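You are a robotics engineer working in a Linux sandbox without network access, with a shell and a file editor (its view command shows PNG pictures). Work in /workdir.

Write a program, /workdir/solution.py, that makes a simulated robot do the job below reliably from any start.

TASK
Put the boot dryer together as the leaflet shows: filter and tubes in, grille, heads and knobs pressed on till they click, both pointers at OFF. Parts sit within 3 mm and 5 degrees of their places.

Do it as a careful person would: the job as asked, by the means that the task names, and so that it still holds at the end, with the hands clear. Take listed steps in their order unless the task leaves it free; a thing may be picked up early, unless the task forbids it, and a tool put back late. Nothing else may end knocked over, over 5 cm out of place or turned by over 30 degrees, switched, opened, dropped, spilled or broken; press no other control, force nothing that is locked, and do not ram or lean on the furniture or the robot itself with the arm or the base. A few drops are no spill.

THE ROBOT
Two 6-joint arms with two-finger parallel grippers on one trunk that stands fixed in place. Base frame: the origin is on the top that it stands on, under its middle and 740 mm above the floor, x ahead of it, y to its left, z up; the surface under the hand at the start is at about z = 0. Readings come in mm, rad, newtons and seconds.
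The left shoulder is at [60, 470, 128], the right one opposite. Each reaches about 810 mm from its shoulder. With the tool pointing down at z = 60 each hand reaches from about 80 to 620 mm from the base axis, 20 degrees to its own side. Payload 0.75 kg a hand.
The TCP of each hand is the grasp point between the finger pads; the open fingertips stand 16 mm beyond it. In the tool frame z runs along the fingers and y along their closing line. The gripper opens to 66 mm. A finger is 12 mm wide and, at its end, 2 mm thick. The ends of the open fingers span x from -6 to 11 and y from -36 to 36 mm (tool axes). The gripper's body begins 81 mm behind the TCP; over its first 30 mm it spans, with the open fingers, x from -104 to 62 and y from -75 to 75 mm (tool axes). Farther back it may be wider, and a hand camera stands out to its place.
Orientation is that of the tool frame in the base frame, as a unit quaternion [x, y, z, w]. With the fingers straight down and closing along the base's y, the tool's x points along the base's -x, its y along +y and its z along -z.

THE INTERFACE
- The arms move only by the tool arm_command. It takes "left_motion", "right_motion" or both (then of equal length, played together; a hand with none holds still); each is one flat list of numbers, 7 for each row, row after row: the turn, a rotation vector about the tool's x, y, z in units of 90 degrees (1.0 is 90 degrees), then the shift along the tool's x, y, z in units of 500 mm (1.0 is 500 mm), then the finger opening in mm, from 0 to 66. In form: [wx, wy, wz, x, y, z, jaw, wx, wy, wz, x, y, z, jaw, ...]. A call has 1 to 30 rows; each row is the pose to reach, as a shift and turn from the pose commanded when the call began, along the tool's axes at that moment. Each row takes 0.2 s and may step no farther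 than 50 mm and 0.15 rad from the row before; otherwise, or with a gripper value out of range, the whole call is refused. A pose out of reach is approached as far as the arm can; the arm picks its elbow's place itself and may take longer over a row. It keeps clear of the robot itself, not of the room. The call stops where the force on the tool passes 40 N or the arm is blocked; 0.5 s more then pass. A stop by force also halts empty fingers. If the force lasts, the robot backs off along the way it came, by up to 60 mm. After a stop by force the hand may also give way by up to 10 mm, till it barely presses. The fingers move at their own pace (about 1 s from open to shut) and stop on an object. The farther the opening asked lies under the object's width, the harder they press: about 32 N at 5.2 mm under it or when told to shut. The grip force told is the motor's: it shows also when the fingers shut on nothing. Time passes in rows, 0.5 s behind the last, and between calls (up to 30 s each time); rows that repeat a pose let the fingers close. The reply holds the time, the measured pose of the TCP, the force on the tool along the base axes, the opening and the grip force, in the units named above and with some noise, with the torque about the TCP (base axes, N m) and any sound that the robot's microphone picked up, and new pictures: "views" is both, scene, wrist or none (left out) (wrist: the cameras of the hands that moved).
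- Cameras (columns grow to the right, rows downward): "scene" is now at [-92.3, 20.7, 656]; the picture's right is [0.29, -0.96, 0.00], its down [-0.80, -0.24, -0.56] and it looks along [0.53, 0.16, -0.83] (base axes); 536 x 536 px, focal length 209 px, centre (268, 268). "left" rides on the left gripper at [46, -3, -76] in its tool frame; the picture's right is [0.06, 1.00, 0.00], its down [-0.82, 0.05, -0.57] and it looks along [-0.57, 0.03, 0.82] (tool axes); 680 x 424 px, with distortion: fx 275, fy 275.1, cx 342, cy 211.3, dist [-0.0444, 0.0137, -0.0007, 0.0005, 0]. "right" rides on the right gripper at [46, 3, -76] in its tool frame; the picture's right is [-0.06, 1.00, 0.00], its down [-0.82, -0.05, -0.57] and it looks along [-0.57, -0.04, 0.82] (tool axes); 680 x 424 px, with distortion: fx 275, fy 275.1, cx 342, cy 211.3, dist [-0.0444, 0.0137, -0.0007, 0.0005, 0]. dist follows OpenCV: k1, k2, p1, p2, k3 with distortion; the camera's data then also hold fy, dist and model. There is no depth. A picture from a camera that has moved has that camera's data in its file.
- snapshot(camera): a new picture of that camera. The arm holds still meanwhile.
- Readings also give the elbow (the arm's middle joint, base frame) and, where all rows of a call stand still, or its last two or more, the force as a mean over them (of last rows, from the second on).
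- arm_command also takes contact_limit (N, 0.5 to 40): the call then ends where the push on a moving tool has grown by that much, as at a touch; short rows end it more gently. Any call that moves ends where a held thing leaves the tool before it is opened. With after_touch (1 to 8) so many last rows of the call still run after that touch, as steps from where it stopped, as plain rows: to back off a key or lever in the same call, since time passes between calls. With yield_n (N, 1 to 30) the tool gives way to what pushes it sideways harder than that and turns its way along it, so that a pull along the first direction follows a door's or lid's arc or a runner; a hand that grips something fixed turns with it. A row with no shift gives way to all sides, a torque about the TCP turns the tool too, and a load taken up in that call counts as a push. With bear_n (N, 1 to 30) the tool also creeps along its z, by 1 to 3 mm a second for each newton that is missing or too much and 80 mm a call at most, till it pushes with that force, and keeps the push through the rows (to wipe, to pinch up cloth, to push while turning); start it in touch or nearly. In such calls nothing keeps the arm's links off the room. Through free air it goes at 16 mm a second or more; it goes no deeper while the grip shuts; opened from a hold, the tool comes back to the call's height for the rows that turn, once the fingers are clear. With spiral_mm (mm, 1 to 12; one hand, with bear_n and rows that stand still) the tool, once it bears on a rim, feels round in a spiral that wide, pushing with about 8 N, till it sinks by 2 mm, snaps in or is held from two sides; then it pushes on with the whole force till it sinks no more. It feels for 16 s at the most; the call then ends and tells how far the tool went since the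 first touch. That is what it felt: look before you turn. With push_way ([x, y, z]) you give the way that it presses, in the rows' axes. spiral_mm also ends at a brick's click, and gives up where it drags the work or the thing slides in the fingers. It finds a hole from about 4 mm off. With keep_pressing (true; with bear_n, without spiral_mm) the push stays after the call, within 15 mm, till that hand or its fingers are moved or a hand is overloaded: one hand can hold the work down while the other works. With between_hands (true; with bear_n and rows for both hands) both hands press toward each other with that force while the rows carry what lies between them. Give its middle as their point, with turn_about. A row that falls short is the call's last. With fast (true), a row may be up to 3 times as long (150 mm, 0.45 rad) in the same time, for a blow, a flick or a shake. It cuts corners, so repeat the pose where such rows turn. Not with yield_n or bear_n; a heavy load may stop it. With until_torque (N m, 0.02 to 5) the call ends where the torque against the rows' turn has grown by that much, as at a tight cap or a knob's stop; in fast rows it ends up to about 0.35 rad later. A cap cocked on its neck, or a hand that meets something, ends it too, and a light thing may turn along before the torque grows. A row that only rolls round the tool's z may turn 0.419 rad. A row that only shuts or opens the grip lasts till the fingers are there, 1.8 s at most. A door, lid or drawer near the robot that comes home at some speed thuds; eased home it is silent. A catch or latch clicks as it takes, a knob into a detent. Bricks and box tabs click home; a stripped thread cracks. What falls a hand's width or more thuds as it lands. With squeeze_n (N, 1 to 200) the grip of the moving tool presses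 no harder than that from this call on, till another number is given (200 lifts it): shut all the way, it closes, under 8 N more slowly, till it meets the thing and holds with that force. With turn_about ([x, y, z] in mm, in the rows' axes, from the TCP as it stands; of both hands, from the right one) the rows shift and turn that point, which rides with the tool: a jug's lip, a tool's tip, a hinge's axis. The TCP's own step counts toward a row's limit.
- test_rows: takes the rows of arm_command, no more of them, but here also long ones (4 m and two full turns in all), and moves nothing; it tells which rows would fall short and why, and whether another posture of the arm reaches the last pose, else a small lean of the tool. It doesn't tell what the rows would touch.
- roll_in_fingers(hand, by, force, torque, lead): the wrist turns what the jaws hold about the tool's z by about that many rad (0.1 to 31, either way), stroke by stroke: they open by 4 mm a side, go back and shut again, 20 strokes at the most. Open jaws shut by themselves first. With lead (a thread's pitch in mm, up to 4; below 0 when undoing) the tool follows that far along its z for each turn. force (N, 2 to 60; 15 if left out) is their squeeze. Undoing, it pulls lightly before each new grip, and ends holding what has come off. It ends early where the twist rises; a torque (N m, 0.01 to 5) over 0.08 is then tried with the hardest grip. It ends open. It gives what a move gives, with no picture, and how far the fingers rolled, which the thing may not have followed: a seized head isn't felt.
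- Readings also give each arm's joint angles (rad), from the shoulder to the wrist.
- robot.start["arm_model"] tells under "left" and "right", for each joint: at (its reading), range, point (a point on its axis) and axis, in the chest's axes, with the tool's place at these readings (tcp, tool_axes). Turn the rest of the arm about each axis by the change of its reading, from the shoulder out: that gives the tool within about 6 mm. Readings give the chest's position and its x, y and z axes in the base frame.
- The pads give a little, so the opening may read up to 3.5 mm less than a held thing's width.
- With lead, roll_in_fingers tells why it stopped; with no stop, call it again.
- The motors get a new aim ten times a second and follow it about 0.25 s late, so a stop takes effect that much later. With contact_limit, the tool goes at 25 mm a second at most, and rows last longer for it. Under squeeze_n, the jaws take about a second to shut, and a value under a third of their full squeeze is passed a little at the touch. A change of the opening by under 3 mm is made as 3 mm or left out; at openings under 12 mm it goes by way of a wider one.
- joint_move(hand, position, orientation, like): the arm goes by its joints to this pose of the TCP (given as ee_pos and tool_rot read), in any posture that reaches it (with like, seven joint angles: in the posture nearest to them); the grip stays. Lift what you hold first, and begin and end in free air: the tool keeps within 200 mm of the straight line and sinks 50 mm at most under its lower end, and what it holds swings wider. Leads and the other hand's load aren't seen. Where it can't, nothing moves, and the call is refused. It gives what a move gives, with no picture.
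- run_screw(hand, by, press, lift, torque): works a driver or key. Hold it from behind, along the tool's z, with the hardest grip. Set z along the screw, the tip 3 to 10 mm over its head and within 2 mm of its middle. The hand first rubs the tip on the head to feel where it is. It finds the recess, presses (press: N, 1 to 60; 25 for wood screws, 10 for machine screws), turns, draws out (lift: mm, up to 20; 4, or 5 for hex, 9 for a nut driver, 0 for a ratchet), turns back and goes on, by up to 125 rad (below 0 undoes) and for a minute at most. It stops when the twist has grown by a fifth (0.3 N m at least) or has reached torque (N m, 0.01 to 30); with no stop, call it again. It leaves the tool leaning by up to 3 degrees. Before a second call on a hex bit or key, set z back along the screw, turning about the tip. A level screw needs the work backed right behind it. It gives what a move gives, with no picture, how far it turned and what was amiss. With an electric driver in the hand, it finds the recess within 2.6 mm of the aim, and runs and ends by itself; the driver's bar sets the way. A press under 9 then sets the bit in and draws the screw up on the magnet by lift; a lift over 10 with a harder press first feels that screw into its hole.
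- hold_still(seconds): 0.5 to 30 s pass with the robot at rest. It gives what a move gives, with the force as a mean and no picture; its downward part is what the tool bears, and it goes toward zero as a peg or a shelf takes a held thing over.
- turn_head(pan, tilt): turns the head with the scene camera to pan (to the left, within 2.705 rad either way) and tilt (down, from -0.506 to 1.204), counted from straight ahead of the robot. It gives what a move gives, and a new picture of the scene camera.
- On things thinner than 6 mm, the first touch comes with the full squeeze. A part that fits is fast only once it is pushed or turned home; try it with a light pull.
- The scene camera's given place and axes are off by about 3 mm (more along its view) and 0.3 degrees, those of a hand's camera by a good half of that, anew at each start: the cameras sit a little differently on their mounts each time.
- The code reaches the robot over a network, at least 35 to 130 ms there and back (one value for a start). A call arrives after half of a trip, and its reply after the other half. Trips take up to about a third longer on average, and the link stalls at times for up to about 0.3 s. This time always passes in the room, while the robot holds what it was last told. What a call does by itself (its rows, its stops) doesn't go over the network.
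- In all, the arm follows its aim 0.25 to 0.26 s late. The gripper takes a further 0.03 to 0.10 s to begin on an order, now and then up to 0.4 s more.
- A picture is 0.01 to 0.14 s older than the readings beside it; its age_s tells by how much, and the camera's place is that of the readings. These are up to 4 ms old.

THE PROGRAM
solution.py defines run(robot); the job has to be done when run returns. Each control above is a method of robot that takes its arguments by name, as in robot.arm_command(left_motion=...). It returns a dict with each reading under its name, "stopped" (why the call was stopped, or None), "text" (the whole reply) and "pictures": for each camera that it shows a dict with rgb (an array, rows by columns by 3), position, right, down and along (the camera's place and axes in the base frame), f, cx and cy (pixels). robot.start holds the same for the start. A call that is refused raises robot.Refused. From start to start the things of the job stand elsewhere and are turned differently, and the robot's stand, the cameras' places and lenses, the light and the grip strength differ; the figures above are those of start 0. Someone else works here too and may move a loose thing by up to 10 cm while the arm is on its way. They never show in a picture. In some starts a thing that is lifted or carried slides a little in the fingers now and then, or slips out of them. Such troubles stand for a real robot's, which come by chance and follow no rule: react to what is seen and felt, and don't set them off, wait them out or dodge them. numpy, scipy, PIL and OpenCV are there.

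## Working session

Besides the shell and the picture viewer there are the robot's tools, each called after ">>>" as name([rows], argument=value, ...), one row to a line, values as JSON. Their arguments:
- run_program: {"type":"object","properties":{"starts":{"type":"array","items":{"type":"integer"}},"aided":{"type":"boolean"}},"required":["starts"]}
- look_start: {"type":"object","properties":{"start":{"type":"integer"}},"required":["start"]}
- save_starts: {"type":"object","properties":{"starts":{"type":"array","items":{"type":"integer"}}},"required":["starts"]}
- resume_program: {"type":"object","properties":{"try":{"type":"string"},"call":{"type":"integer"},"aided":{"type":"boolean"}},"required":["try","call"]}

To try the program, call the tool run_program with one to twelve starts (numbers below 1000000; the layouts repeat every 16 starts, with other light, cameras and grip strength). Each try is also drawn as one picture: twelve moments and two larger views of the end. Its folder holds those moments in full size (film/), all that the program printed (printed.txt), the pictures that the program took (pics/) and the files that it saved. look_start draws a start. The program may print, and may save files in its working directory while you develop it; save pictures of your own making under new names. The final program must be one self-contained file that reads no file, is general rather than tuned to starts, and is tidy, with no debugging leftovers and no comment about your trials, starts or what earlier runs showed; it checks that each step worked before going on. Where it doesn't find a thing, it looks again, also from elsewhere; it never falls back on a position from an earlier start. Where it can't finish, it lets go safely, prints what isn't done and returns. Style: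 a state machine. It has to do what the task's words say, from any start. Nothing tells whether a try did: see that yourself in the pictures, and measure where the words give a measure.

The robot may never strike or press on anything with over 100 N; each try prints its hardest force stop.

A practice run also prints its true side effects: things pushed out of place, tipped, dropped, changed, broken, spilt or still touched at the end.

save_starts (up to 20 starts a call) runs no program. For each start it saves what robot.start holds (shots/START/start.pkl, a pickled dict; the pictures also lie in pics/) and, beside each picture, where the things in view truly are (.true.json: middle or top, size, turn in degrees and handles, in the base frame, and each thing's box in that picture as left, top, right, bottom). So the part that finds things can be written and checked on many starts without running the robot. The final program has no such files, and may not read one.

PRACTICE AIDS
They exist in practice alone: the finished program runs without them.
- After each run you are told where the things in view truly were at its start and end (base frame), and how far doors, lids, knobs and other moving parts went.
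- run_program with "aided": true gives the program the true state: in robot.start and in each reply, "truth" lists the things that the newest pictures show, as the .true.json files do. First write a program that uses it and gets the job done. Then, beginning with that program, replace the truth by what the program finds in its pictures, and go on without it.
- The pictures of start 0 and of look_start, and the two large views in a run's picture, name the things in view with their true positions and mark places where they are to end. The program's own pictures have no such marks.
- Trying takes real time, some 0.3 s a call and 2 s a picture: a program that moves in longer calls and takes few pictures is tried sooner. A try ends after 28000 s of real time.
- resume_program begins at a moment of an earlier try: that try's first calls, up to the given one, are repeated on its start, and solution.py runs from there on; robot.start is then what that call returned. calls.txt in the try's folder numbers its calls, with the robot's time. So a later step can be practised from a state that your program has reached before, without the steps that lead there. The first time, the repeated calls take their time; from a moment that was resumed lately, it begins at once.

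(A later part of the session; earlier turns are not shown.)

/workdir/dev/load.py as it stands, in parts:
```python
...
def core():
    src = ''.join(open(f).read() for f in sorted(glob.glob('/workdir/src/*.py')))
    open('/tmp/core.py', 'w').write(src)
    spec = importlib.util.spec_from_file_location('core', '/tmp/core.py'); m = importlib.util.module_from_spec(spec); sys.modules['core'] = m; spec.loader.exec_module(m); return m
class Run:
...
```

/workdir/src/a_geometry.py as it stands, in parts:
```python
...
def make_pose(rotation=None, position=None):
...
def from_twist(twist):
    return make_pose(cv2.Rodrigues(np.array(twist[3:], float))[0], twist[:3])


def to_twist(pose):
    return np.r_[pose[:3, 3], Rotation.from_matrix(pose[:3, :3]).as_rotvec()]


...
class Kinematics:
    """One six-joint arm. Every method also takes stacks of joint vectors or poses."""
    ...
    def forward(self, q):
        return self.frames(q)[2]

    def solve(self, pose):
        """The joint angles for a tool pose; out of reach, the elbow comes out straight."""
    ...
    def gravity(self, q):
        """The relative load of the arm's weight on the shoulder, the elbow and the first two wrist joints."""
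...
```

View /workdir/runs/007_start12/film.png

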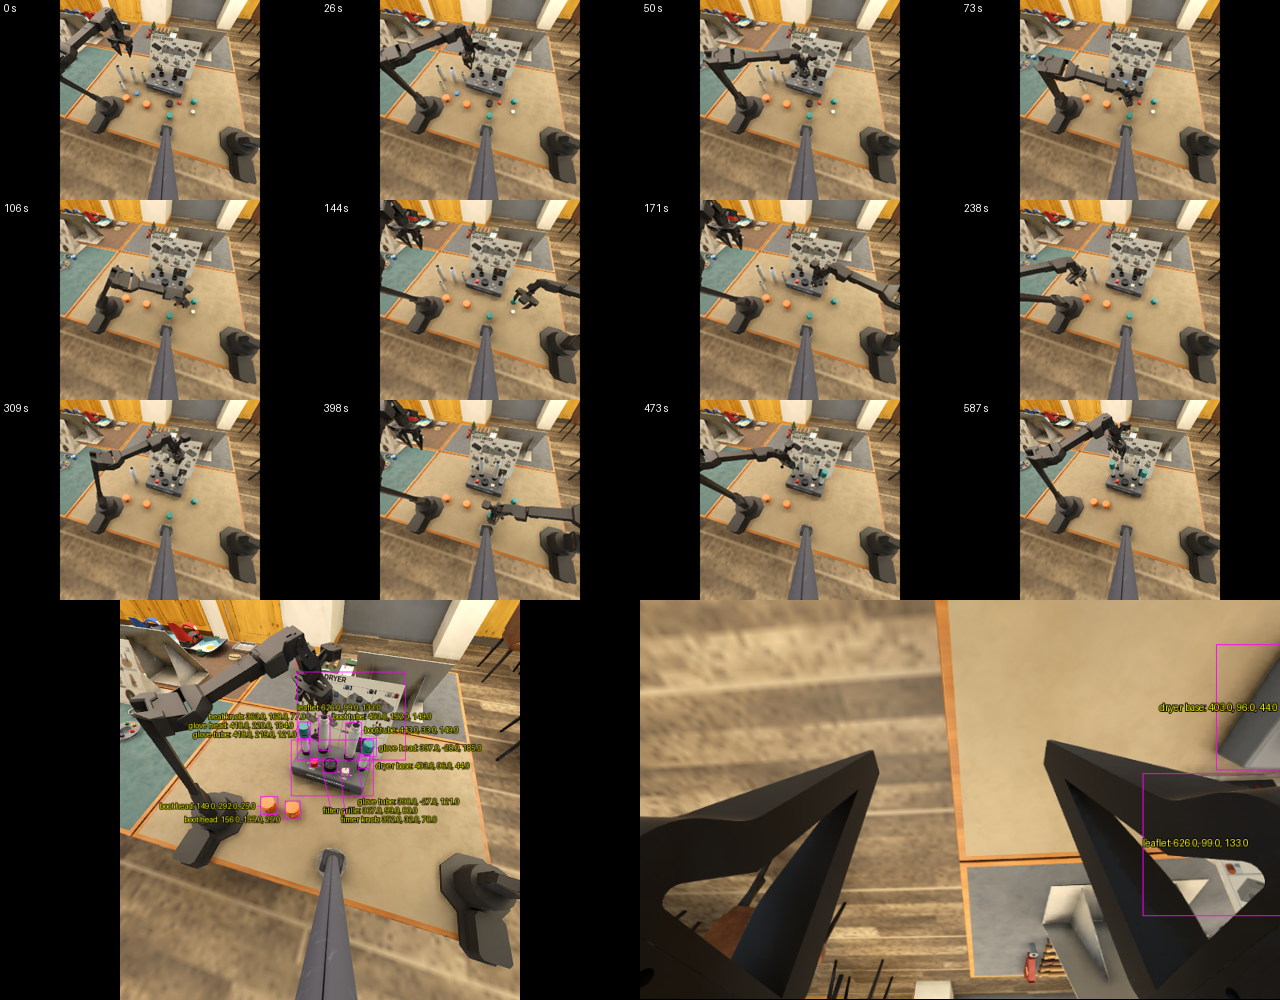

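```bash
cd /workdir && tail -c +29000 runs/007_start12/printed.txt | head -c 20000; ls runs/007_start12/fit | tr '\n' ' '
```

```text
  #218 t=377.7 arm_command {'bear_n': 20, 'spiral_mm': 4, 'push_way': [0.23550308254951827, -0.026404304465483162, 0.9715148536257018]} | the left tool went since the first touch: [0.8, -1.3, -1.2]
   part rel goal [-5.56  1.3  -2.  ] [0.62 2.63 1.96] F [ 3.3 -0.6  6.7] gap 38.4 ([453.0, 153.0, 149.0], 159.0, 0, [66.0, 231.0])
   cmd-reading [ 4.42  5.36 49.32]
   part rel goal [-5.47  1.34 -2.  ] [0.62 2.63 1.96] F [ 2.8 -0.7  6.9] gap 38.4 ([452.0, 153.0, 149.0], 159.0, 0, [66.0, 231.0])
   part rel goal [-5.47  1.34 -2.  ] [0.62 2.63 1.96] F [ 2.8 -0.7  6.9] gap 38.4 ([452.0, 153.0, 149.0], 159.0, 0, [66.0, 231.0])
   #220 fit boot tube: m=0.81 n=324 s=0.44 d=[ 5.67 -1.19  0.92] [-0.53 -2.63 -0.01] sd=[0.15 0.12 0.08 0.05 0.06]
  inhand: pad in part [  1.04  -1.21 131.56] axis in tool [-12.56  -0.09 -55.91] gap 38.4
   part rel goal [-0.2  -0.18 -1.75] [0.02 0.04 1.92] F [ 2.8 -0.7  6.9] gap 38.4 ([452.0, 153.0, 149.0], 159.0, 0, [66.0, 231.0])
   part rel goal [ 5.7   1.29 -5.32] [-0.21 -1.    1.89] F [ 1.4 -0.2  1.2] gap 52.0 ([453.0, 153.0, 149.0], 159.0, 0, [66.0, 231.0])
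   #224 fit dryer base: m=0.79 n=149 s=0.50 d=[ 0.19 -0.03  0.02] [-0.   -0.03 -0.01] sd=[0.26 0.29 0.39 0.17 0.14]
   #224 fit boot tube: m=0.88 n=349 s=0.54 d=[ 0.76 -0.15 -1.85] [-0.02 -0.27  0.02] sd=[0.47 0.16 0.17 0.07 0.17]
RESULT boot tube [ 0.67 -0.13 -1.84] [-0.02 -0.26 -0.  ] ([453.0, 153.0, 149.0], 159.0, 0, [66.0, 231.0]) goal [451.21 151.67  68.07]
grasp glove head right 3.67 tilt 20.0 z 32.79730350915689
   #227 fit glove head: m=0.73 n=199 s=0.36 d=[ 0.84  1.56 -1.07] [ 0.33  0.19 -0.03] sd=[0.17 0.22 0.31 0.25 0.23]
   pre miss [-0.01 -1.64 -0.75] [-0.47 -0.04  0.03] F [-0.8 -0.2  0.4] gap 66.0
   #229 fit glove head: m=0.70 n=182 s=0.36 d=[-0.3   0.01 -0.24] [0.2  0.08 0.  ] sd=[0.13 0.16 0.17 0.19 0.17]
   down miss [-1.68 -4.05  2.95] [-0.68  0.06  0.03] F [ 0.7 -3.7  1.3] gap 66.0
   settle miss [ 0.63 -0.21 -0.35] [0.24 0.24 0.18] F [-0.7 -2.6  0.8] gap 66.0
   settle miss [ 0.75 -0.09 -0.74] [0.22 0.08 0.15] F [ 0.2 -2.6  0. ] gap 66.0
   closed miss [ 1.56  0.22 -0.74] [ 0.23  0.16 -0.33] F [-0.1 -2.6  0.7] gap 40.4
   ([120.0, -1.0, 23.0], 136.0, 0, [0.0, 46.0])
   #235 fit glove head: m=0.83 n=96 s=0.42 d=[-0.89 -1.   -0.16] [-0.68  0.05  0.01] sd=[0.13 0.14 0.14 0.18 0.26]
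  inhand: pad in part [ 1.16  0.21 24.72] axis in tool [-19.25   0.38 -53.97] gap 40.4
   [118.62  -3.52  32.07] 1.1066332486791624 ([120.0, -3.0, 56.0], 137.0, 1, [32.0, 79.0])
   #237 fit glove head: m=0.81 n=97 s=0.44 d=[-0.12 -0.04 -0.02] [-0.23  0.23 -0.  ] sd=[0.11 0.14 0.14 0.17 0.23]
  inhand: pad in part [ 1.18  0.15 24.74] axis in tool [-19.17   0.69 -53.99] gap 40.4
   #237 fit glove tube: m=0.81 n=326 s=0.48 d=[ 0.32 -0.45  2.51] [-0.03 -0.07 -0.01] sd=[0.34 0.57 0.33 0.3  0.18]
   over miss [0.41 1.82 0.87] [-0.09 -0.24  0.11] F [-3.2 -4.  -1. ] gap 40.4
   over miss [ 1.77  0.27 -7.64] [-0.49  0.88  0.09] F [3.8 4.8 1.5] gap 40.4
   #240 fit glove head: m=0.81 n=98 s=0.42 d=[-0.   -0.05 -0.02] [-0.03  0.01  0.  ] sd=[0.11 0.14 0.13 0.15 0.19]
  inhand: pad in part [ 1.17  0.18 24.77] axis in tool [-19.15   0.72 -54.  ] gap 40.4
   #240 fit glove tube: m=1.00 n=64 s=0.55 d=[ 0.74 -0.06 -0.36] [-0.21 -0.2  -0.1 ] sd=[0.19 0.46 0.48 0.26 0.14]
   near miss [ 1.57  0.73 -4.9 ] [-0.58  0.38  0.24] F [4.1 7.2 2.4] gap 40.4
   near miss [-0.13 -0.02  0.1 ] [ 0.19 -0.   -0.18] F [4.8 6.6 1. ] gap 40.4
   near miss [-0.13  0.29  0.09] [ 0.19 -0.   -0.18] F [4.5 5.5 1.2] gap 40.4
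   part rel goal [ 0.41 -0.01 17.6 ] [-0.06 -0.18 -0.18] F [4.5 5.5 1.2] gap 40.4 ([397.0, -28.0, 201.0], 107.0, 1, [178.0, 225.0])
   #244 t=422.1 arm_command {'bear_n': 20, 'spiral_mm': 4, 'push_way': [0.37821354589774786, -0.023264529288227143, 0.9254259967044632]} | the right tool went since the first touch: [1.0, 1.3, -7.2] / stopped in row 3 (right hand): it sank and bears again, or is held from two sides; the commanded pose is now the measured one
   part rel goal [ 2.26 -3.1   2.05] [-3.81 -2.52 -0.05] F [-1.8 -2.1  0.1] gap 40.4 ([399.0, -26.0, 186.0], 107.0, 4, [161.0, 210.0])
   cmd-reading [0. 0. 0.]
   part rel goal [ 2.17 -3.07  2.15] [-3.81 -2.52 -0.05] F [-1.1 -1.6 -0.9] gap 40.4 ([399.0, -26.0, 186.0], 107.0, 4, [161.0, 210.0])
   part rel goal [ 2.17 -3.07  2.15] [-3.81 -2.52 -0.05] F [-1.1 -1.6 -0.9] gap 40.4 ([399.0, -26.0, 186.0], 107.0, 4, [161.0, 210.0])
   #246 fit glove head: m=0.82 n=98 s=0.45 d=[-0.07  0.19  0.02] [0.52 0.23 0.01] sd=[0.11 0.14 0.14 0.15 0.18]
  inhand: pad in part [ 1.15  0.22 24.75] axis in tool [-19.68   0.66 -53.81] gap 40.4
   part rel goal [ 1.79 -2.99  2.13] [-3.34 -2.39 -0.08] F [-1.1 -1.6 -0.9] gap 40.4 ([399.0, -26.0, 186.0], 107.0, 4, [161.0, 210.0])
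   part rel goal [ 2.1  -2.66  1.23] [-3.14 -2.39 -0.05] F [-0.4  0.3 -0.2] gap 54.4 ([397.0, -29.0, 185.0], 107.0, 5, [160.0, 211.0])
   #250 fit dryer base: m=0.75 n=110 s=0.43 d=[-1.02  0.57  0.76] [0.12 0.21 0.08] sd=[0.36 0.36 0.48 0.2  0.15]
   #250 fit glove head: m=0.76 n=189 s=0.40 d=[0.44 0.06 1.37] [-2.44 -2.95 -0.  ] sd=[0.19 0.21 0.24 0.24 0.28]
RESULT glove head [0.42 0.03 1.4 ] [-2.42 -2.94 -0.  ] ([397.0, -29.0, 185.0], 107.0, 5, [160.0, 211.0]) goal [395.52 -27.98 161.37]
grasp glove head left 4.69 tilt 37.0 z 33.39813341542922
   #254 fit glove head: m=0.83 n=180 s=0.47 d=[ 2.13 -0.37  0.33] [ 0.25 -0.02 -0.04] sd=[0.12 0.29 0.22 0.2  0.19]
   pre miss [-3.75  0.2  -0.82] [0.18 0.29 0.12] F [-1.   7.6  0.2] gap 66.0
   #256 fit glove head: m=0.83 n=174 s=0.45 d=[-0.15  0.07  0.4 ] [ 0.1   0.   -0.02] sd=[0.1  0.19 0.13 0.16 0.15]
   down miss [-2.38  3.5   2.33] [ 0.18 -0.17 -0.43] F [-1.8  5.8  0. ] gap 66.0
   settle miss [-0.78 -1.88  0.98] [-0.34  0.2  -0.07] F [-2.3  7.6  0.2] gap 66.0
   settle miss [-0.37 -1.86  1.05] [-0.32 -0.04 -0.  ] F [-0.6  3.5  0.4] gap 66.0
   closed miss [ 0.34 -1.34  1.24] [-0.39 -0.13  0.12] F [-0.1  1.3  1.6] gap 40.4
   ([290.0, -166.0, 23.0], -143.0, 0, [0.0, 46.0])
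   #262 fit glove head: m=0.84 n=107 s=0.49 d=[ 0.98 -0.13  0.6 ] [0.1  0.08 0.02] sd=[0.09 0.14 0.09 0.18 0.25]
  inhand: pad in part [-1.15  1.43 27.68] axis in tool [-34.7   -0.07 -45.6 ] gap 40.4
   [ 287.04 -161.75   19.56] 2.1577247101618506 ([289.0, -163.0, 43.0], -144.0, 2, [19.0, 67.0])
   #264 fit glove head: m=0.78 n=110 s=0.49 d=[ 0.02 -0.02  0.  ] [-0.1   0.14  0.  ] sd=[0.09 0.14 0.08 0.18 0.25]
  inhand: pad in part [-1.23  1.41 27.67] axis in tool [-34.76  -0.22 -45.55] gap 40.4
   #264 fit glove tube: m=0.71 n=292 s=0.41 d=[0.9  1.01 0.28] [ 1.01 -1.04 -0.03] sd=[0.58 0.52 0.23 0.27 0.3 ]
   over miss [-0.35  0.73  0.53] [-0.11  0.12  0.27] F [ 4.1 -2.5  1.3] gap 40.4
   over miss [-0.9   0.38  1.55] [-0.24 -0.55 -0.12] F [ 2.6 -1.9  1.2] gap 40.4
   #267 fit glove head: m=0.79 n=109 s=0.48 d=[-0.03 -0.04  0.03] [-0.01  0.01 -0.  ] sd=[0.09 0.14 0.08 0.16 0.21]
  inhand: pad in part [-1.21  1.44 27.64] axis in tool [-34.77  -0.23 -45.55] gap 40.4
   #267 fit glove tube: m=0.71 n=97 s=0.31 d=[ 0.04  0.12 -0.34] [-0.12  0.01  0.01] sd=[0.64 0.44 0.39 0.27 0.32]
   near miss [-1.26  0.09  5.16] [-0.54 -0.27  0.2 ] F [-1.1  0.1  0.3] gap 40.4
   near miss [-0.44 -0.64  1.48] [-0.07 -0.25 -0.37] F [-0.4 -0.2  1.7] gap 40.4
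   near miss [ 0.05 -0.33 -0.84] [0.04 0.14 0.01] F [0.8 0.  1.2] gap 40.4
   part rel goal [ 0.26  0.16 16.65] [-0.14 -0.06  0.01] F [0.8 0.  1.2] gap 40.4 ([416.0, 220.0, 200.0], -132.0, 1, [177.0, 224.0])
   #271 t=472.6 arm_command {'bear_n': 20, 'spiral_mm': 4, 'push_way': [0.63263024648167, -0.015458011336180888, 0.7742996972245773]} | the left tool went since the first touch: [3.7, -4.7, -8.3] / heard: snap / stopped in row 3 (left hand): it sank and bears again, or is held from two sides; the commanded pose is now the measured one
   part rel goal [0.67 9.43 0.59] [3.27 0.35 0.53] F [-0.9  1.1  2.1] gap 40.4 ([422.0, 214.0, 184.0], -132.0, 1, [161.0, 208.0])
   cmd-reading [0. 0. 0.]
   part rel goal [0.62 9.34 0.58] [3.25 0.3  0.67] F [-0.7  0.5 -0.1] gap 40.4 ([422.0, 214.0, 184.0], -132.0, 1, [161.0, 208.0])
   part rel goal [0.62 9.34 0.58] [3.25 0.3  0.67] F [-0.7  0.5 -0.1] gap 40.4 ([422.0, 214.0, 184.0], -132.0, 1, [161.0, 208.0])
   #273 fit glove head: m=0.84 n=114 s=0.49 d=[ 0.07 -1.89  0.28] [-5.13 -0.56 -0.02] sd=[0.08 0.14 0.07 0.18 0.18]
  inhand: pad in part [-1.02  0.87 27.55] axis in tool [-38.72  -0.22 -42.23] gap 40.4
   part rel goal [0.3  7.19 0.27] [-1.97 -0.19  0.65] F [-0.7  0.5 -0.1] gap 40.4 ([422.0, 214.0, 184.0], -132.0, 1, [161.0, 208.0])
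   part rel goal [ 0.8   5.93 -0.37] [-2.4  -0.3   0.68] F [-1.1  1.6 -1.2] gap 54.4 ([418.0, 220.0, 184.0], -131.0, 3, [160.0, 208.0])
   #277 fit dryer base: m=0.77 n=161 s=0.52 d=[-0.28 -0.78 -0.49] [-0.17  0.05  0.06] sd=[0.41 0.36 0.38 0.18 0.11]
   #277 fit glove head: m=0.81 n=176 s=0.48 d=[-0.7   1.17 -0.16] [-0.26 -1.26 -0.03] sd=[0.12 0.25 0.17 0.25 0.22]
RESULT glove head [-0.61  0.96 -0.1 ] [-0.24 -1.24 -0.  ] ([418.0, 220.0, 184.0], -131.0, 2, [160.0, 208.0]) goal [415.34 219.36 161.14]
grasp boot head left 4.31 tilt 37.0 z 35.39813341542922
   #279 fit boot head: m=0.73 n=181 s=0.38 d=[ 0.34 -1.22  0.05] [0.2  0.19 0.01] sd=[0.23 0.18 0.22 0.18 0.21]
   pre miss [-0.87  1.66  1.6 ] [ 0.42 -0.24 -0.07] F [-1.3  0.4  1.4] gap 66.0
   #281 fit boot head: m=0.77 n=175 s=0.38 d=[-0.   -0.07  0.2 ] [ 0.05  0.04 -0.01] sd=[0.15 0.13 0.12 0.14 0.16]
   down miss [-0.29 -1.41  4.61] [-0.43 -0.34  0.07] F [-0.6 -0.9  2.1] gap 66.0
   settle miss [-0.11  0.63 -0.04] [ 0.07 -0.17 -0.07] F [-0.5  0.3  0.5] gap 66.0
   settle miss [ 0.26  1.19 -0.52] [ 0.31  0.19 -0.09] F [-0.1 -0.1  1.2] gap 66.0
   closed miss [ 0.25  1.18 -0.62] [ 0.41  0.23 -0.05] F [0.3 1.4 3. ] gap 52.4
   ([159.0, 191.0, 25.0], -106.0, 0, [0.0, 50.0])
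   #286 t=491.9 arm_command {} | stopped in row 4 (left hand): the held thing left the tool; the commanded pose is now the measured one
   #287 fit boot head: m=0.75 n=65 s=0.32 d=[-0.65 -1.03  0.16] [ 0.55  0.34 -0.02] sd=[0.18 0.15 0.18 0.58 0.44]
  inhand: pad in part [-0.27  1.85 28.21] axis in tool [-34.06   0.25 -46.08] gap 19.2
   [154.64 196.22  37.82] 1.7318678673523153 ([156.0, 195.0, 25.0], -106.0, 0, [0.0, 50.0])
   #289 fit boot head: m=0.25 n=52 s=0.09 d=[ 0.32 -0.2  -0.16] [-0.2  -0.27  0.  ] sd=[0.55 0.29 0.6  0.86 1.16]
  inhand: pad in part [-0.27  1.85 28.21] axis in tool [-34.06   0.25 -46.08] gap 0.0
   #289 fit boot tube: m=0.85 n=281 s=0.54 d=[ 0.06 -0.06  0.21] [ 0.02  0.02 -0.  ] sd=[0.6  0.76 0.2  0.25 0.21]
   over miss [ 1.94 -1.27  1.37] [-0.28 -0.24 -0.2 ] F [ 1.3 -1.6  1.9] gap 0.0
   over miss [ 1.85 -0.2  -7.6 ] [ 0.79  0.51 -0.12] F [ 3.7 -3.9  2.9] gap 0.0
   #292 fit boot head: m=0.30 n=53 s=0.08 d=[ 0.31 -0.45 -0.28] [-0.14 -0.09  0.  ] sd=[0.34 0.2  0.37 0.38 0.48]
  inhand: pad in part [-0.27  1.85 28.21] axis in tool [-34.06   0.25 -46.08] gap 0.0
   #292 fit boot tube: m=0.78 n=64 s=0.33 d=[ 0.08  0.44 -0.26] [ 0.02 -0.02 -0.08] sd=[0.54 0.78 0.35 0.27 0.21]
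   near miss [ 2.05 -1.72 -4.84] [0.22 0.24 0.13] F [ 4.9 -5.3  2.5] gap 0.0
   near miss [-0.87  0.58  0.67] [-0.08  0.09  0.06] F [ 5.5 -6.6  2.1] gap 0.0
   near miss [-0.64  0.31  0.59] [-0.21 -0.02 -0.08] F [ 4.6 -5.9  2.2] gap 0.0
   part rel goal [ 0.66 -0.05 18.59] [ 0.2   0.06 -0.08] F [ 4.6 -5.9  2.2] gap 0.0 ([156.0, 195.0, 25.0], -106.0, 0, [0.0, 50.0])
   #296 t=523.7 arm_command {'bear_n': 20, 'spiral_mm': 4, 'push_way': [0.6140813074336263, -0.014462752620413629, 0.7891102436587987]} | the left tool went since the first touch: [0.6, -0.8, 0.0]
   part rel goal [-0.88  1.81  0.43] [ 2.42  2.65 -0.21] F [ 0.  -1.3 11.6] gap 0.0 ([156.0, 195.0, 25.0], -106.0, 0, [0.0, 50.0])
   cmd-reading [-1.73  2.75 32.72]
   part rel goal [-0.88  1.81  0.32] [ 2.41  2.65 -0.21] F [ 0.1  0.  12.6] gap 0.0 ([156.0, 195.0, 25.0], -106.0, 0, [0.0, 50.0])
   part rel goal [-0.88  1.81  0.32] [ 2.41  2.65 -0.21] F [ 0.1  0.  12.6] gap 0.0 ([156.0, 195.0, 25.0], -106.0, 0, [0.0, 50.0])
   #298 fit boot head: m=0.26 n=53 s=0.09 d=[ 4.79 -4.04  2.36] [-0.56 -0.74  0.  ] sd=[0.41 0.21 0.68 0.81 1.13]
  inhand: pad in part [-0.27  1.85 28.21] axis in tool [-34.06   0.25 -46.08] gap 0.0
   part rel goal [-1.35  1.47 -0.22] [ 2.31  2.68 -0.12] F [ 0.1  0.  12.6] gap 0.0 ([156.0, 195.0, 25.0], -106.0, 0, [0.0, 50.0])
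   part rel goal [-0.95  2.28  0.74] [ 2.56  2.63 -0.14] F [ 0.9 -0.2  0.7] gap 66.0 ([156.0, 195.0, 25.0], -106.0, 0, [0.0, 50.0])
   #302 fit dryer base: none
   #302 fit boot head: m=0.39 n=176 s=0.15 d=[ -0.52   0.12 -10.58] [-1.57 -0.8   0.  ] sd=[0.52 0.32 0.23 0.28 0.32]
RESULT boot head [0. 0. 0.] [0. 0. 0.] ([156.0, 195.0, 25.0], -106.0, 0, [0.0, 50.0]) goal [440.9   32.1  215.12]
grasp boot head left 4.96 tilt 20.0 z 34.79730350915689
   #305 fit boot head: m=0.19 n=195 s=0.09 d=[-0.53  2.    0.07] [ 0.06 -0.01  0.02] sd=[0.4  0.28 0.45 0.28 0.28]
   pre miss [0.95 4.3  0.6 ] [ 0.33 -0.06  0.37] F [-0.5  0.   2.6] gap 66.0
   #307 fit boot head: m=0.23 n=179 s=0.07 d=[4.34 6.91 0.47] [-0.   -0.02  0.07] sd=[0.34 0.24 0.35 0.25 0.26]
   down miss [0.52 0.9  5.47] [-0.06  0.27 -0.03] F [0.5 0.4 2.5] gap 66.0
   settle miss [-0.68 -0.59  0.98] [-0.3  -0.41 -0.65] F [0.8 0.3 3. ] gap 66.0
   settle miss [-1.12  0.29 -1.93] [0.26 0.35 0.21] F [-1.   0.5  1.3] gap 66.0
   closed miss [-1.24  0.3  -2.24] [0.36 0.35 0.08] F [-0.8  0.7  0.8] gap 0.0
   ([149.0, 292.0, 25.0], 154.0, 0, [0.0, 50.0])
   #313 fit boot head: m=0.19 n=53 s=0.07 d=[-0.67 -0.19 -0.35] [-0.07  0.01  0.  ] sd=[0.51 0.27 0.88 0.77 1.5 ]
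  inhand: pad in part [ 1.3   0.28 25.06] axis in tool [-19.98  -0.   -53.7 ] gap 0.0
   [162.93 365.24  42.49] 0.7237046983050147 ([149.0, 292.0, 25.0], 154.0, 0, [0.0, 50.0])
   #316 fit boot head: m=0.45 n=51 s=0.15 d=[ 0.42  0.5  -0.49] [ 0.28 -0.52 -0.01] sd=[0.41 0.15 0.69 0.55 1.26]
  inhand: pad in part [ 1.11 -0.1  25.54] axis in tool [-19.45  -0.17 -53.9 ] gap 0.0
   #316 fit boot tube: m=0.83 n=327 s=0.51 d=[-0.07  0.17  0.06] [-0.03  0.03  0.  ] sd=[0.41 0.37 0.21 0.14 0.15]
   over miss [ 2.78  1.22 -4.7 ] [-0.29  0.29  0.17] F [ 0.6 -0.1  0.4] gap 0.0
   over miss [ 2.4  -0.76 -0.13] [0.35 0.02 0.21] F [ 4.4 -4.3  3.2] gap 0.0
   #319 fit boot head: m=0.41 n=51 s=0.13 d=[ 0.21 -0.03  0.08] [-0.01 -0.05  0.  ] sd=[0.25 0.15 0.43 0.28 0.53]
  inhand: pad in part [ 0.92 -0.07 25.46] axis in tool [-19.41  -0.15 -53.91] gap 0.0
   #319 fit boot tube: m=0.96 n=96 s=0.54 d=[0.24 0.1  0.02] [ 0.04 -0.03  0.04] sd=[0.44 0.25 0.37 0.12 0.17]
   near miss [ 0.33 -1.2  -4.01] [0.14 0.49 0.06] F [ 5.7 -5.   2.5] gap 0.0
   near miss [-0.68 -0.61 -0.11] [-0.05  0.31  0.17] F [ 5.5 -4.5  3.3] gap 0.0
   near miss [-0.57  0.52 -0.43] [-0.18 -0.41 -0.24] F [ 4.4 -4.2  2.2] gap 0.0
   part rel goal [-0.53  0.03 17.58] [ 0.18 -0.41 -0.24] F [ 4.4 -4.2  2.2] gap 0.0 ([156.0, 195.0, 25.0], -106.0, 0, [0.0, 50.0])
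   #323 t=581.7 arm_command {'bear_n': 20, 'spiral_mm': 4, 'push_way': [0.4050692354604366, -0.0026851902647256763, 0.9142820703900628]} | the left tool went since the first touch: [0.1, -0.4, -0.1]
   part rel goal [-0.01  0.03  1.71] [ 0.63 -3.35 -0.99] F [ 3.3 -3.1 12.8] gap 0.0 ([156.0, 195.0, 25.0], -106.0, 0, [0.0, 50.0])
   cmd-reading [-2.91  0.79 46.44]
   part rel goal [-0.01  0.04  1.72] [ 0.64 -3.34 -1.1 ] F [ 3.9 -3.6 13.1] gap 0.0 ([156.0, 195.0, 25.0], -106.0, 0, [0.0, 50.0])
   part rel goal [-0.01  0.04  1.72] [ 0.64 -3.34 -1.1 ] F [ 3.9 -3.6 13.1] gap 0.0 ([156.0, 195.0, 25.0], -106.0, 0, [0.0, 50.0])
   #325 fit boot head: m=0.41 n=54 s=0.10 d=[-3.81 -0.74  2.42] [-0.03 -0.02 -0.  ] sd=[0.45 0.16 0.93 0.37 1.19]
  inhand: pad in part [ 4.74  0.65 23.04] axis in tool [-19.39  -0.11 -53.92] gap 0.0
   part rel goal [-4.08 -0.48  3.75] [ 0.65 -3.32 -1.06] F [ 3.9 -3.6 13.1] gap 0.0 ([156.0, 195.0, 25.0], -106.0, 0, [0.0, 50.0])
   part rel goal [ -4.   -10.13   4.33] [ 0.49 -3.4  -2.48] F [-2.  -0.9  9.8] gap 65.6 ([156.0, 195.0, 25.0], -106.0, 0, [0.0, 50.0])
   #329 fit dryer base: m=0.78 n=143 s=0.51 d=[-0.07 -0.22 -0.05] [-0.04  0.01  0.01] sd=[0.28 0.37 0.43 0.17 0.13]
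   #329 fit boot head: m=0.34 n=183 s=0.16 d=[-0.32  0.99 -1.52] [-0.95 -0.09  0.  ] sd=[0.41 0.25 0.3  0.32 0.34]
RESULT boot head [0. 0. 0.] [-0.  0. -0.] ([156.0, 195.0, 25.0], -106.0, 0, [0.0, 50.0]) goal [451.01 151.61 215.28]
0003_dryerbase.jpg 0005_dryerbase.jpg 0007_dryerbase.jpg 0010_dryerbase.jpg 0012_dryerbase.jpg 0014_dryerbase.jpg 0016_airfilter.jpg 0018_airfilter.jpg 0024_airfilter.jpg 0027_airfilter.jpg 0027_dryerbase.jpg 0030_airfilter.jpg 0030_dryerbase.jpg 0035_airfilter.jpg 0039_airfilter.jpg 0039_dryerbase.jpg 0041_filtergrille.jpg 0043_filtergrille.jpg 0049_filtergrille.jpg 0051_dryerbase.jpg 0051_filtergrille.jpg 0054_dryerbase.jpg 0054_filtergrille.jpg 0060_filtergrille.jpg 0064_dryerbase.jpg 0064_filtergrille.jpg 0066_heatknob.jpg 0068_heatknob.jpg 0070_heatknob.jpg 0076_heatknob.jpg 0078_dryerbase.jpg 0078_heatknob.jpg 0081_dryerbase.jpg 0081_heatknob.jpg 0087_heatknob.jpg 0091_dryerbase.jpg 0091_heatknob.jpg 0095_timerknob.jpg 0097_timerknob.jpg 0099_timerknob.jpg 0105_timerknob.jpg 0107_dryerbase.jpg 0107_timerknob.jpg 0110_dryerbase.jpg 0110_timerknob.jpg 0116_timerknob.jpg 0120_dryerbase.jpg 0120_timerknob.jpg 0123_glovetube.jpg 0125_glovetube.jpg 0131_glovetube.jpg 0134_dryerbase.jpg 0134_glovetube.jpg 0137_dryerbase.jpg 0137_glovetube.jpg 0143_glovetube.jpg 0147_dryerbase.jpg 0147_glovetube.jpg 0149_glovetube.jpg 0151_glovetube.jpg 0157_glovetube.jpg 0160_dryerbase.jpg 0160_glovetube.jpg 0163_dryerbase.jpg 0163_glovetube.jpg 0169_glovetube.jpg 0173_dryerbase.jpg 0173_glovetube.jpg 0175_boottube.jpg 0177_boottube.jpg 0183_boottube.jpg 0186_boottube.jpg 0186_dryerbase.jpg 0189_boottube.jpg 0189_dryerbase.jpg 0195_boottube.jpg 0199_boottube.jpg 0199_dryerbase.jpg 0201_boottube.jpg 0203_boottube.jpg 0209_boottube.jpg 0211_boottube.jpg 0211_dryerbase.jpg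 0214_boottube.jpg 0214_dryerbase.jpg 0220_boottube.jpg 0224_boottube.jpg 0224_dryerbase.jpg 0227_glovehead.jpg 0229_glovehead.jpg 0235_glovehead.jpg 0237_glovehead.jpg 0237_glovetube.jpg 0240_glovehead.jpg 0240_glovetube.jpg 0246_glovehead.jpg 0250_dryerbase.jpg 0250_glovehead.jpg 0254_glovehead.jpg 0256_glovehead.jpg 0262_glovehead.jpg 0264_glovehead.jpg 0264_glovetube.jpg 0267_glovehead.jpg 0267_glovetube.jpg 0273_glovehead.jpg 0277_dryerbase.jpg 0277_glovehead.jpg 0279_boothead.jpg 0281_boothead.jpg 0287_boothead.jpg 0289_boothead.jpg 0289_boottube.jpg 0292_boothead.jpg 0292_boottube.jpg 0298_boothead.jpg 0302_boothead.jpg 0302_dryerbase.jpg 0305_boothead.jpg 0307_boothead.jpg 0313_boothead.jpg 0316_boothead.jpg 0316_boottube.jpg 0319_boothead.jpg 0319_boottube.jpg 0325_boothead.jpg 0329_boothead.jpg 0329_dryerbase.jpg 
```

```bash
cd /workdir
cat > /tmp/stiff.py <<'E'
import sys; sys.path.insert(0,'/workdir/dev')
from load import *
m=core(); R=Run('007')
st=R.log[0][2]
print([k for k in R.log[1][2]])
print(R.log[58][2]['text'])
for o in R.log[-1][2]['truth']: print(o)
K={s:m.Kinematics(st['arm_model'][s],np.round(st['chest position'])) for s in ('left','right')}
P=lambda r,s: m.make_pose(m.Rotation.from_quat(r[s+'_tool_rot']).as_matrix(), r[s+'_ee_pos'])
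cmd={s:P(st,s) for s in K}; ok={s:True for s in K}
X=[];Y=[];Q=[]
for n,(name,kw,r) in enumerate(R.log):
    if name!='arm_command': continue
    s='left' if 'left_motion' in kw else 'right'
    row=np.array(kw[s+'_motion'][-7:]); cmd[s]=cmd[s]@m.from_twist(np.r_[row[3:6]*500,row[:3]*np.pi/2])
    if 'bear_n' in kw: ok[s]=False
    if r['stopped']: cmd[s]=P(r,s); ok[s]=True; continue
    if not ok[s]: continue
    T=P(r,s); q=K[s].solve(T); dq=K[s].solve(cmd[s])-q
    J=np.array([np.r_[(K[s].forward(q+e)[:3,3]-T[:3,3])/1000, m.to_twist(K[s].forward(q+e)@np.linalg.inv(T))[3:]] for e in np.eye(6)*1e-4]).T/1e-4
    J=np.array([np.r_[(K[s].forward(q+e)[:3,3]-K[s].forward(q)[:3,3])/1000, m.to_twist(K[s].forward(q+e)@np.linalg.inv(K[s].forward(q)))[3:]] for e in np.eye(6)*1e-4]).T/1e-4
    w=np.r_[r[s+'_contact_force'],r[s+'_moment']]
    X.append(dq);Y.append(J.T@w);Q.append(K[s].gravity(q))
X=np.array(X);Y=np.array(Y);Q=np.array(Q);print(len(X))
for j in range(6):
    A=np.c_[X[:,j],np.ones(len(X))]
    if 1<=j<=4: A=np.c_[A,Q[:,j-1]]
    c=np.linalg.lstsq(A,Y[:,j],rcond=None)[0]
    print(j,c,'res',np.std(A@c-Y[:,j]),'sd tau',Y[:,j].std(),'dq pct',np.percentile(X[:,j],[2,25,50,75,98])*1000,'tau pct',np.percentile(Y[:,j],[2,50,98]))
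E
python3 /tmp/stiff.py
```

```text
['stopped', 'text', 'clock', 'left_ee_pos', 'left_tool_rot', 'left_contact_force', 'left_moment', 'left_finger_gap', 'left_gripper_force', 'left_joint angles', 'left_elbow', 'right_ee_pos', 'right_tool_rot', 'right_contact_force', 'right_moment', 'right_finger_gap', 'right_gripper_force', 'right_joint angles', 'right_elbow', "left joints allow a turn about the tool's z of", 'chest position', 'chest axes', 'head pan, tilt', 'truth', 'pictures']
clock: 91.3
left_ee_pos: [367.8, 97.9, 90.7]
left_tool_rot: [0.383, 0.903, -0.066, 0.18]
left_contact_force: [-1.2, 1.4, 2.1]
left_mean force: [-1.0, 0.71, 8.59]
left_moment: [-0.11, -0.03, -0.04]
left_finger_gap: 56.8
left_gripper_force: 26.3
left_joint angles: [0.904, 0.265, 0.0, 1.738, -0.084, 0.759, 0.15]
left_elbow: [144.0, 363.1, 402.0]
right_ee_pos: [302.2, -514.6, 351.6]
right_tool_rot: [-0.017, 1.0, 0.006, 0.022]
right_contact_force: [-0.3, 0.0, -0.3]
right_mean force: [0.31, 0.02, 0.03]
right_moment: [-0.01, -0.02, 0.0]
right_finger_gap: 66.0
right_gripper_force: 0.2
right_joint angles: [-0.201, -0.316, 0.0, 1.478, 0.024, 1.943, -0.225]
right_elbow: [24.0, -463.2, 432.1]
left joints allow a turn about the tool's z of: [3.142, -2.793]
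the left tool went since the first touch: [-0.7, 0.5, -1.5]
chest position: [-0.1, 0.1, 127.9]
chest axes: [[1.0, 0.0, 0.0], [0.0, 1.0, 0.0], [0.0, 0.0, 1.0]]
head pan, tilt: [0.267, 1.084]
heard: snap
stopped in row 3 (left hand): it sank and bears again, or is held from two sides; the commanded pose is now the measured one
{'name': 'dryer base', 'centre': [403.0, 96.0, 44.0], 'size': [320.0, 180.0, 88.0], 'yaw': -95.0, 'tilt': 0, 'foot_top_z': [0.0, 88.0]}
{'name': 'air filter', 'centre': [368.0, 99.0, 77.0], 'size': [42.0, 42.0, 22.0], 'yaw': 108.0, 'tilt': 0, 'foot_top_z': [66.0, 88.0]}
{'name': 'boot tube', 'centre': [443.0, 33.0, 149.0], 'size': [40.0, 40.0, 165.0], 'yaw': 35.0, 'tilt': 0, 'foot_top_z': [66.0, 231.0]}
{'name': 'boot tube', 'centre': [453.0, 152.0, 149.0], 'size': [40.0, 40.0, 165.0], 'yaw': 157.0, 'tilt': 0, 'foot_top_z': [66.0, 231.0]}
{'name': 'glove tube', 'centre': [418.0, 219.0, 121.0], 'size': [31.0, 31.0, 110.0], 'yaw': -52.0, 'tilt': 0, 'foot_top_z': [66.0, 176.0]}
{'name': 'glove tube', 'centre': [398.0, -27.0, 121.0], 'size': [31.0, 31.0, 110.0], 'yaw': 145.0, 'tilt': 0, 'foot_top_z': [66.0, 176.0]}
{'name': 'filter grille', 'centre': [367.0, 99.0, 80.0], 'size': [58.0, 58.0, 27.0], 'yaw': -155.0, 'tilt': 0, 'foot_top_z': [66.0, 93.0]}
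{'name': 'heat knob', 'centre': [363.0, 168.0, 77.0], 'size': [32.0, 32.0, 21.0], 'yaw': -90.0, 'tilt': 0, 'foot_top_z': [66.0, 87.0]}
{'name': 'timer knob', 'centre': [352.0, 32.0, 78.0], 'size': [32.0, 32.0, 21.0], 'yaw': -96.0, 'tilt': 0, 'foot_top_z': [68.0, 89.0]}
{'name': 'boot head', 'centre': [156.0, 195.0, 25.0], 'size': [54.0, 54.0, 50.0], 'yaw': -106.0, 'tilt': 0, 'foot_top_z': [0.0, 50.0]}
{'name': 'boot head', 'centre': [149.0, 292.0, 25.0], 'size': [54.0, 54.0, 50.0], 'yaw': 154.0, 'tilt': 0, 'foot_top_z': [0.0, 50.0]}
{'name': 'glove head', 'centre': [418.0, 220.0, 184.0], 'size': [42.0, 42.0, 46.0], 'yaw': -131.0, 'tilt': 2, 'foot_top_z': [160.0, 207.0]}
{'name': 'glove head', 'centre': [397.0, -28.0, 185.0], 'size': [42.0, 42.0, 46.0], 'yaw': 107.0, 'tilt': 3, 'foot_top_z': [161.0, 210.0]}
{'name': 'leaflet', 'centre': [626.0, 99.0, 133.0], 'size': [420.0, 193.0, 265.0], 'yaw': -91.0, 'tilt': 0, 'foot_top_z': [0.0, 265.0]}
130
0 [0.42 0.04] res 0.2708561023914425 sd tau 0.27086330544159504 dq pct [-5.28 -2.44 -0.05  1.92 13.36] tau pct [-0.54  0.02  0.69]
1 [-19.81  -0.22   0.18] res 0.5887210863350334 sd tau 0.6289400784964986 dq pct [-27.69 -10.18  -0.13   3.55  12.64] tau pct [-1.02 -0.03  1.32]
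2 [-86.37   0.73  -0.64] res 0.7605518718273001 sd tau 1.0062891603354152 dq pct [-13.83  -5.9    0.72   6.45  17.06] tau pct [-1.74  0.08  1.86]
3 [-1.94  0.02 -0.04] res 0.11733850511710878 sd tau 0.11903454776380809 dq pct [-14.5   -2.12   5.78  11.55  27.35] tau pct [-0.24  0.    0.25]
4 [-3.5   0.04  0.04] res 0.6502790617599237 sd tau 0.6508046126814399 dq pct [-14.28  -6.78  -2.47   1.2    8.99] tau pct [-1.38  0.04  1.28]
5 [-0.23 -0.  ] res 0.025305966698630947 sd tau 0.025356339684590237 dq pct [-18.01  -5.91  -2.24   1.11  14.13] tau pct [-0.06 -0.    0.04]
```

```bash
cd /workdir && cat dev/mont.py dev/shapefit.py; python3 dev/mont.py /tmp/m.png 2 0.55 1 runs/007_start12/fit/0070_heatknob.jpg runs/007_start12/fit/0081_heatknob.jpg runs/007_start12/fit/0091_heatknob.jpg runs/007_start12/fit/0110_timerknob.jpg runs/007_start12/fit/0137_glovetube.jpg runs/007_start12/fit/0240_glovehead.jpg
```

```text
import sys, cv2, numpy as np
# usage: mont.py out cols scale rot files...
out, cols, sc, rot = sys.argv[1], int(sys.argv[2]), float(sys.argv[3]), int(sys.argv[4])
ims = []
for f in sys.argv[5:]:
    crop = None
    if ':' in f:
        f, c = f.split(':'); crop = [int(v) for v in c.split(',')]
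    im = cv2.imread(f)
    if crop: im = im[crop[1]:crop[3], crop[0]:crop[2]]
    if rot: im = im[::-1, ::-1]
    im = cv2.resize(im, None, fx=sc, fy=sc, interpolation=cv2.INTER_CUBIC if sc > 1 else cv2.INTER_AREA)
    cv2.putText(im, f.split('/')[-1][:-4], (3, 12), 0, 0.45, (255, 0, 255), 1)
    ims.append(im)
H = max(i.shape[0] for i in ims); W = max(i.shape[1] for i in ims)
rows = -(-len(ims) // cols); M = np.zeros((rows * H, cols * W, 3), np.uint8)
for k, i in enumerate(ims): M[k // cols * H:k // cols * H + i.shape[0], k % cols * W:k % cols * W + i.shape[1]] = i
cv2.imwrite(out, M)
from load import *
import dataclasses
m=core(); runs=[Run(a) for a in sys.argv[1:]]
K={k.name:k for k in vars(m).values() if isinstance(k,m.Kind)}
def tube(r,H): return lambda p: dict(profile=((p[0],0),(p[0],p[1]),(r,p[1]),(r,p[2]),(p[3],p[2]),(p[3],H-p[4]),(p[3]-p[5],H)),bore=p[6])
def cap(r,H): return lambda p: dict(profile=((r-p[2],0),(r,H-p[0]),(r-p[1],H)) if 0 else ((r,p[2]),(r,H-p[0]),(r-p[1],H)))
M={'air filter':(cap(21,22),[1.5,1.5,0]),'filter grille':(lambda p:dict(profile=((29,p[0]),(29,27))),[0]),'heat knob':(cap(16,20),[1.5,1.2,0]),'timer knob':(cap(16,20),[1.5,1.2,0]),
   'glove head':(cap(21,46),[1,1,0]),'boot head':(cap(27,50),[1,1,0]),'glove tube':(tube(15.5,110),[13,20,95,11.5,1,1,9]),'boot tube':(tube(20,165),[17.5,20,149,16,1,1,13.5])}
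for name,(f,p) in M.items():
    p=np.array(p,float); D=[]
    for R in runs:
        for n,nm,T,C,vp,bl,fit in R.fits:
            if nm==name and fit and fit['matched']>.5:
                v=R.view(m,n,vp); v.blockers=[m.Thing(K.get(a,m.HOUSING),b) for a,b in bl if a in K or a=='dryer base']
                if np.linalg.norm(vp[:3,3]-m.apply(T,(0,0,K[name].height/2)))<220: D.append([v,T@m.from_twist(fit['twist']),np.zeros(6)])
    D=D[::max(1,len(D)//10)]
    if not D: continue
    C=m.spread(1,1,1,.01,.01,.001)
    def score(p,refit=False):
        k=dataclasses.replace(K[name],**f(p)); tot=0
        for d in D:
            v,T,tw=d
            if refit:
                r=m.refine_pose(v,m.Thing(k,T),C,tw); d[2]=tw=r.twist if r else tw
            o=m.Outline(v,m.Thing(k,T),T@m.from_twist(tw))
            st=o.strength(v.sample(v.rgb,o.pixels+.5*o.normal)-v.sample(v.rgb,o.pixels-.5*o.normal)); tot+=np.sqrt(st).mean()
        return tot/len(D)
    for it in range(4):
        score(p,True)
        for i in range(len(p)):
            ds=np.arange(-1,1.01,.2)*(1.5 if it<2 else .5); sc=[score(p+np.eye(len(p))[i]*d) for d in ds]; p[i]+=ds[np.argmax(sc)]
    print(name,len(D),p,'%.2f'%score(p))
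```

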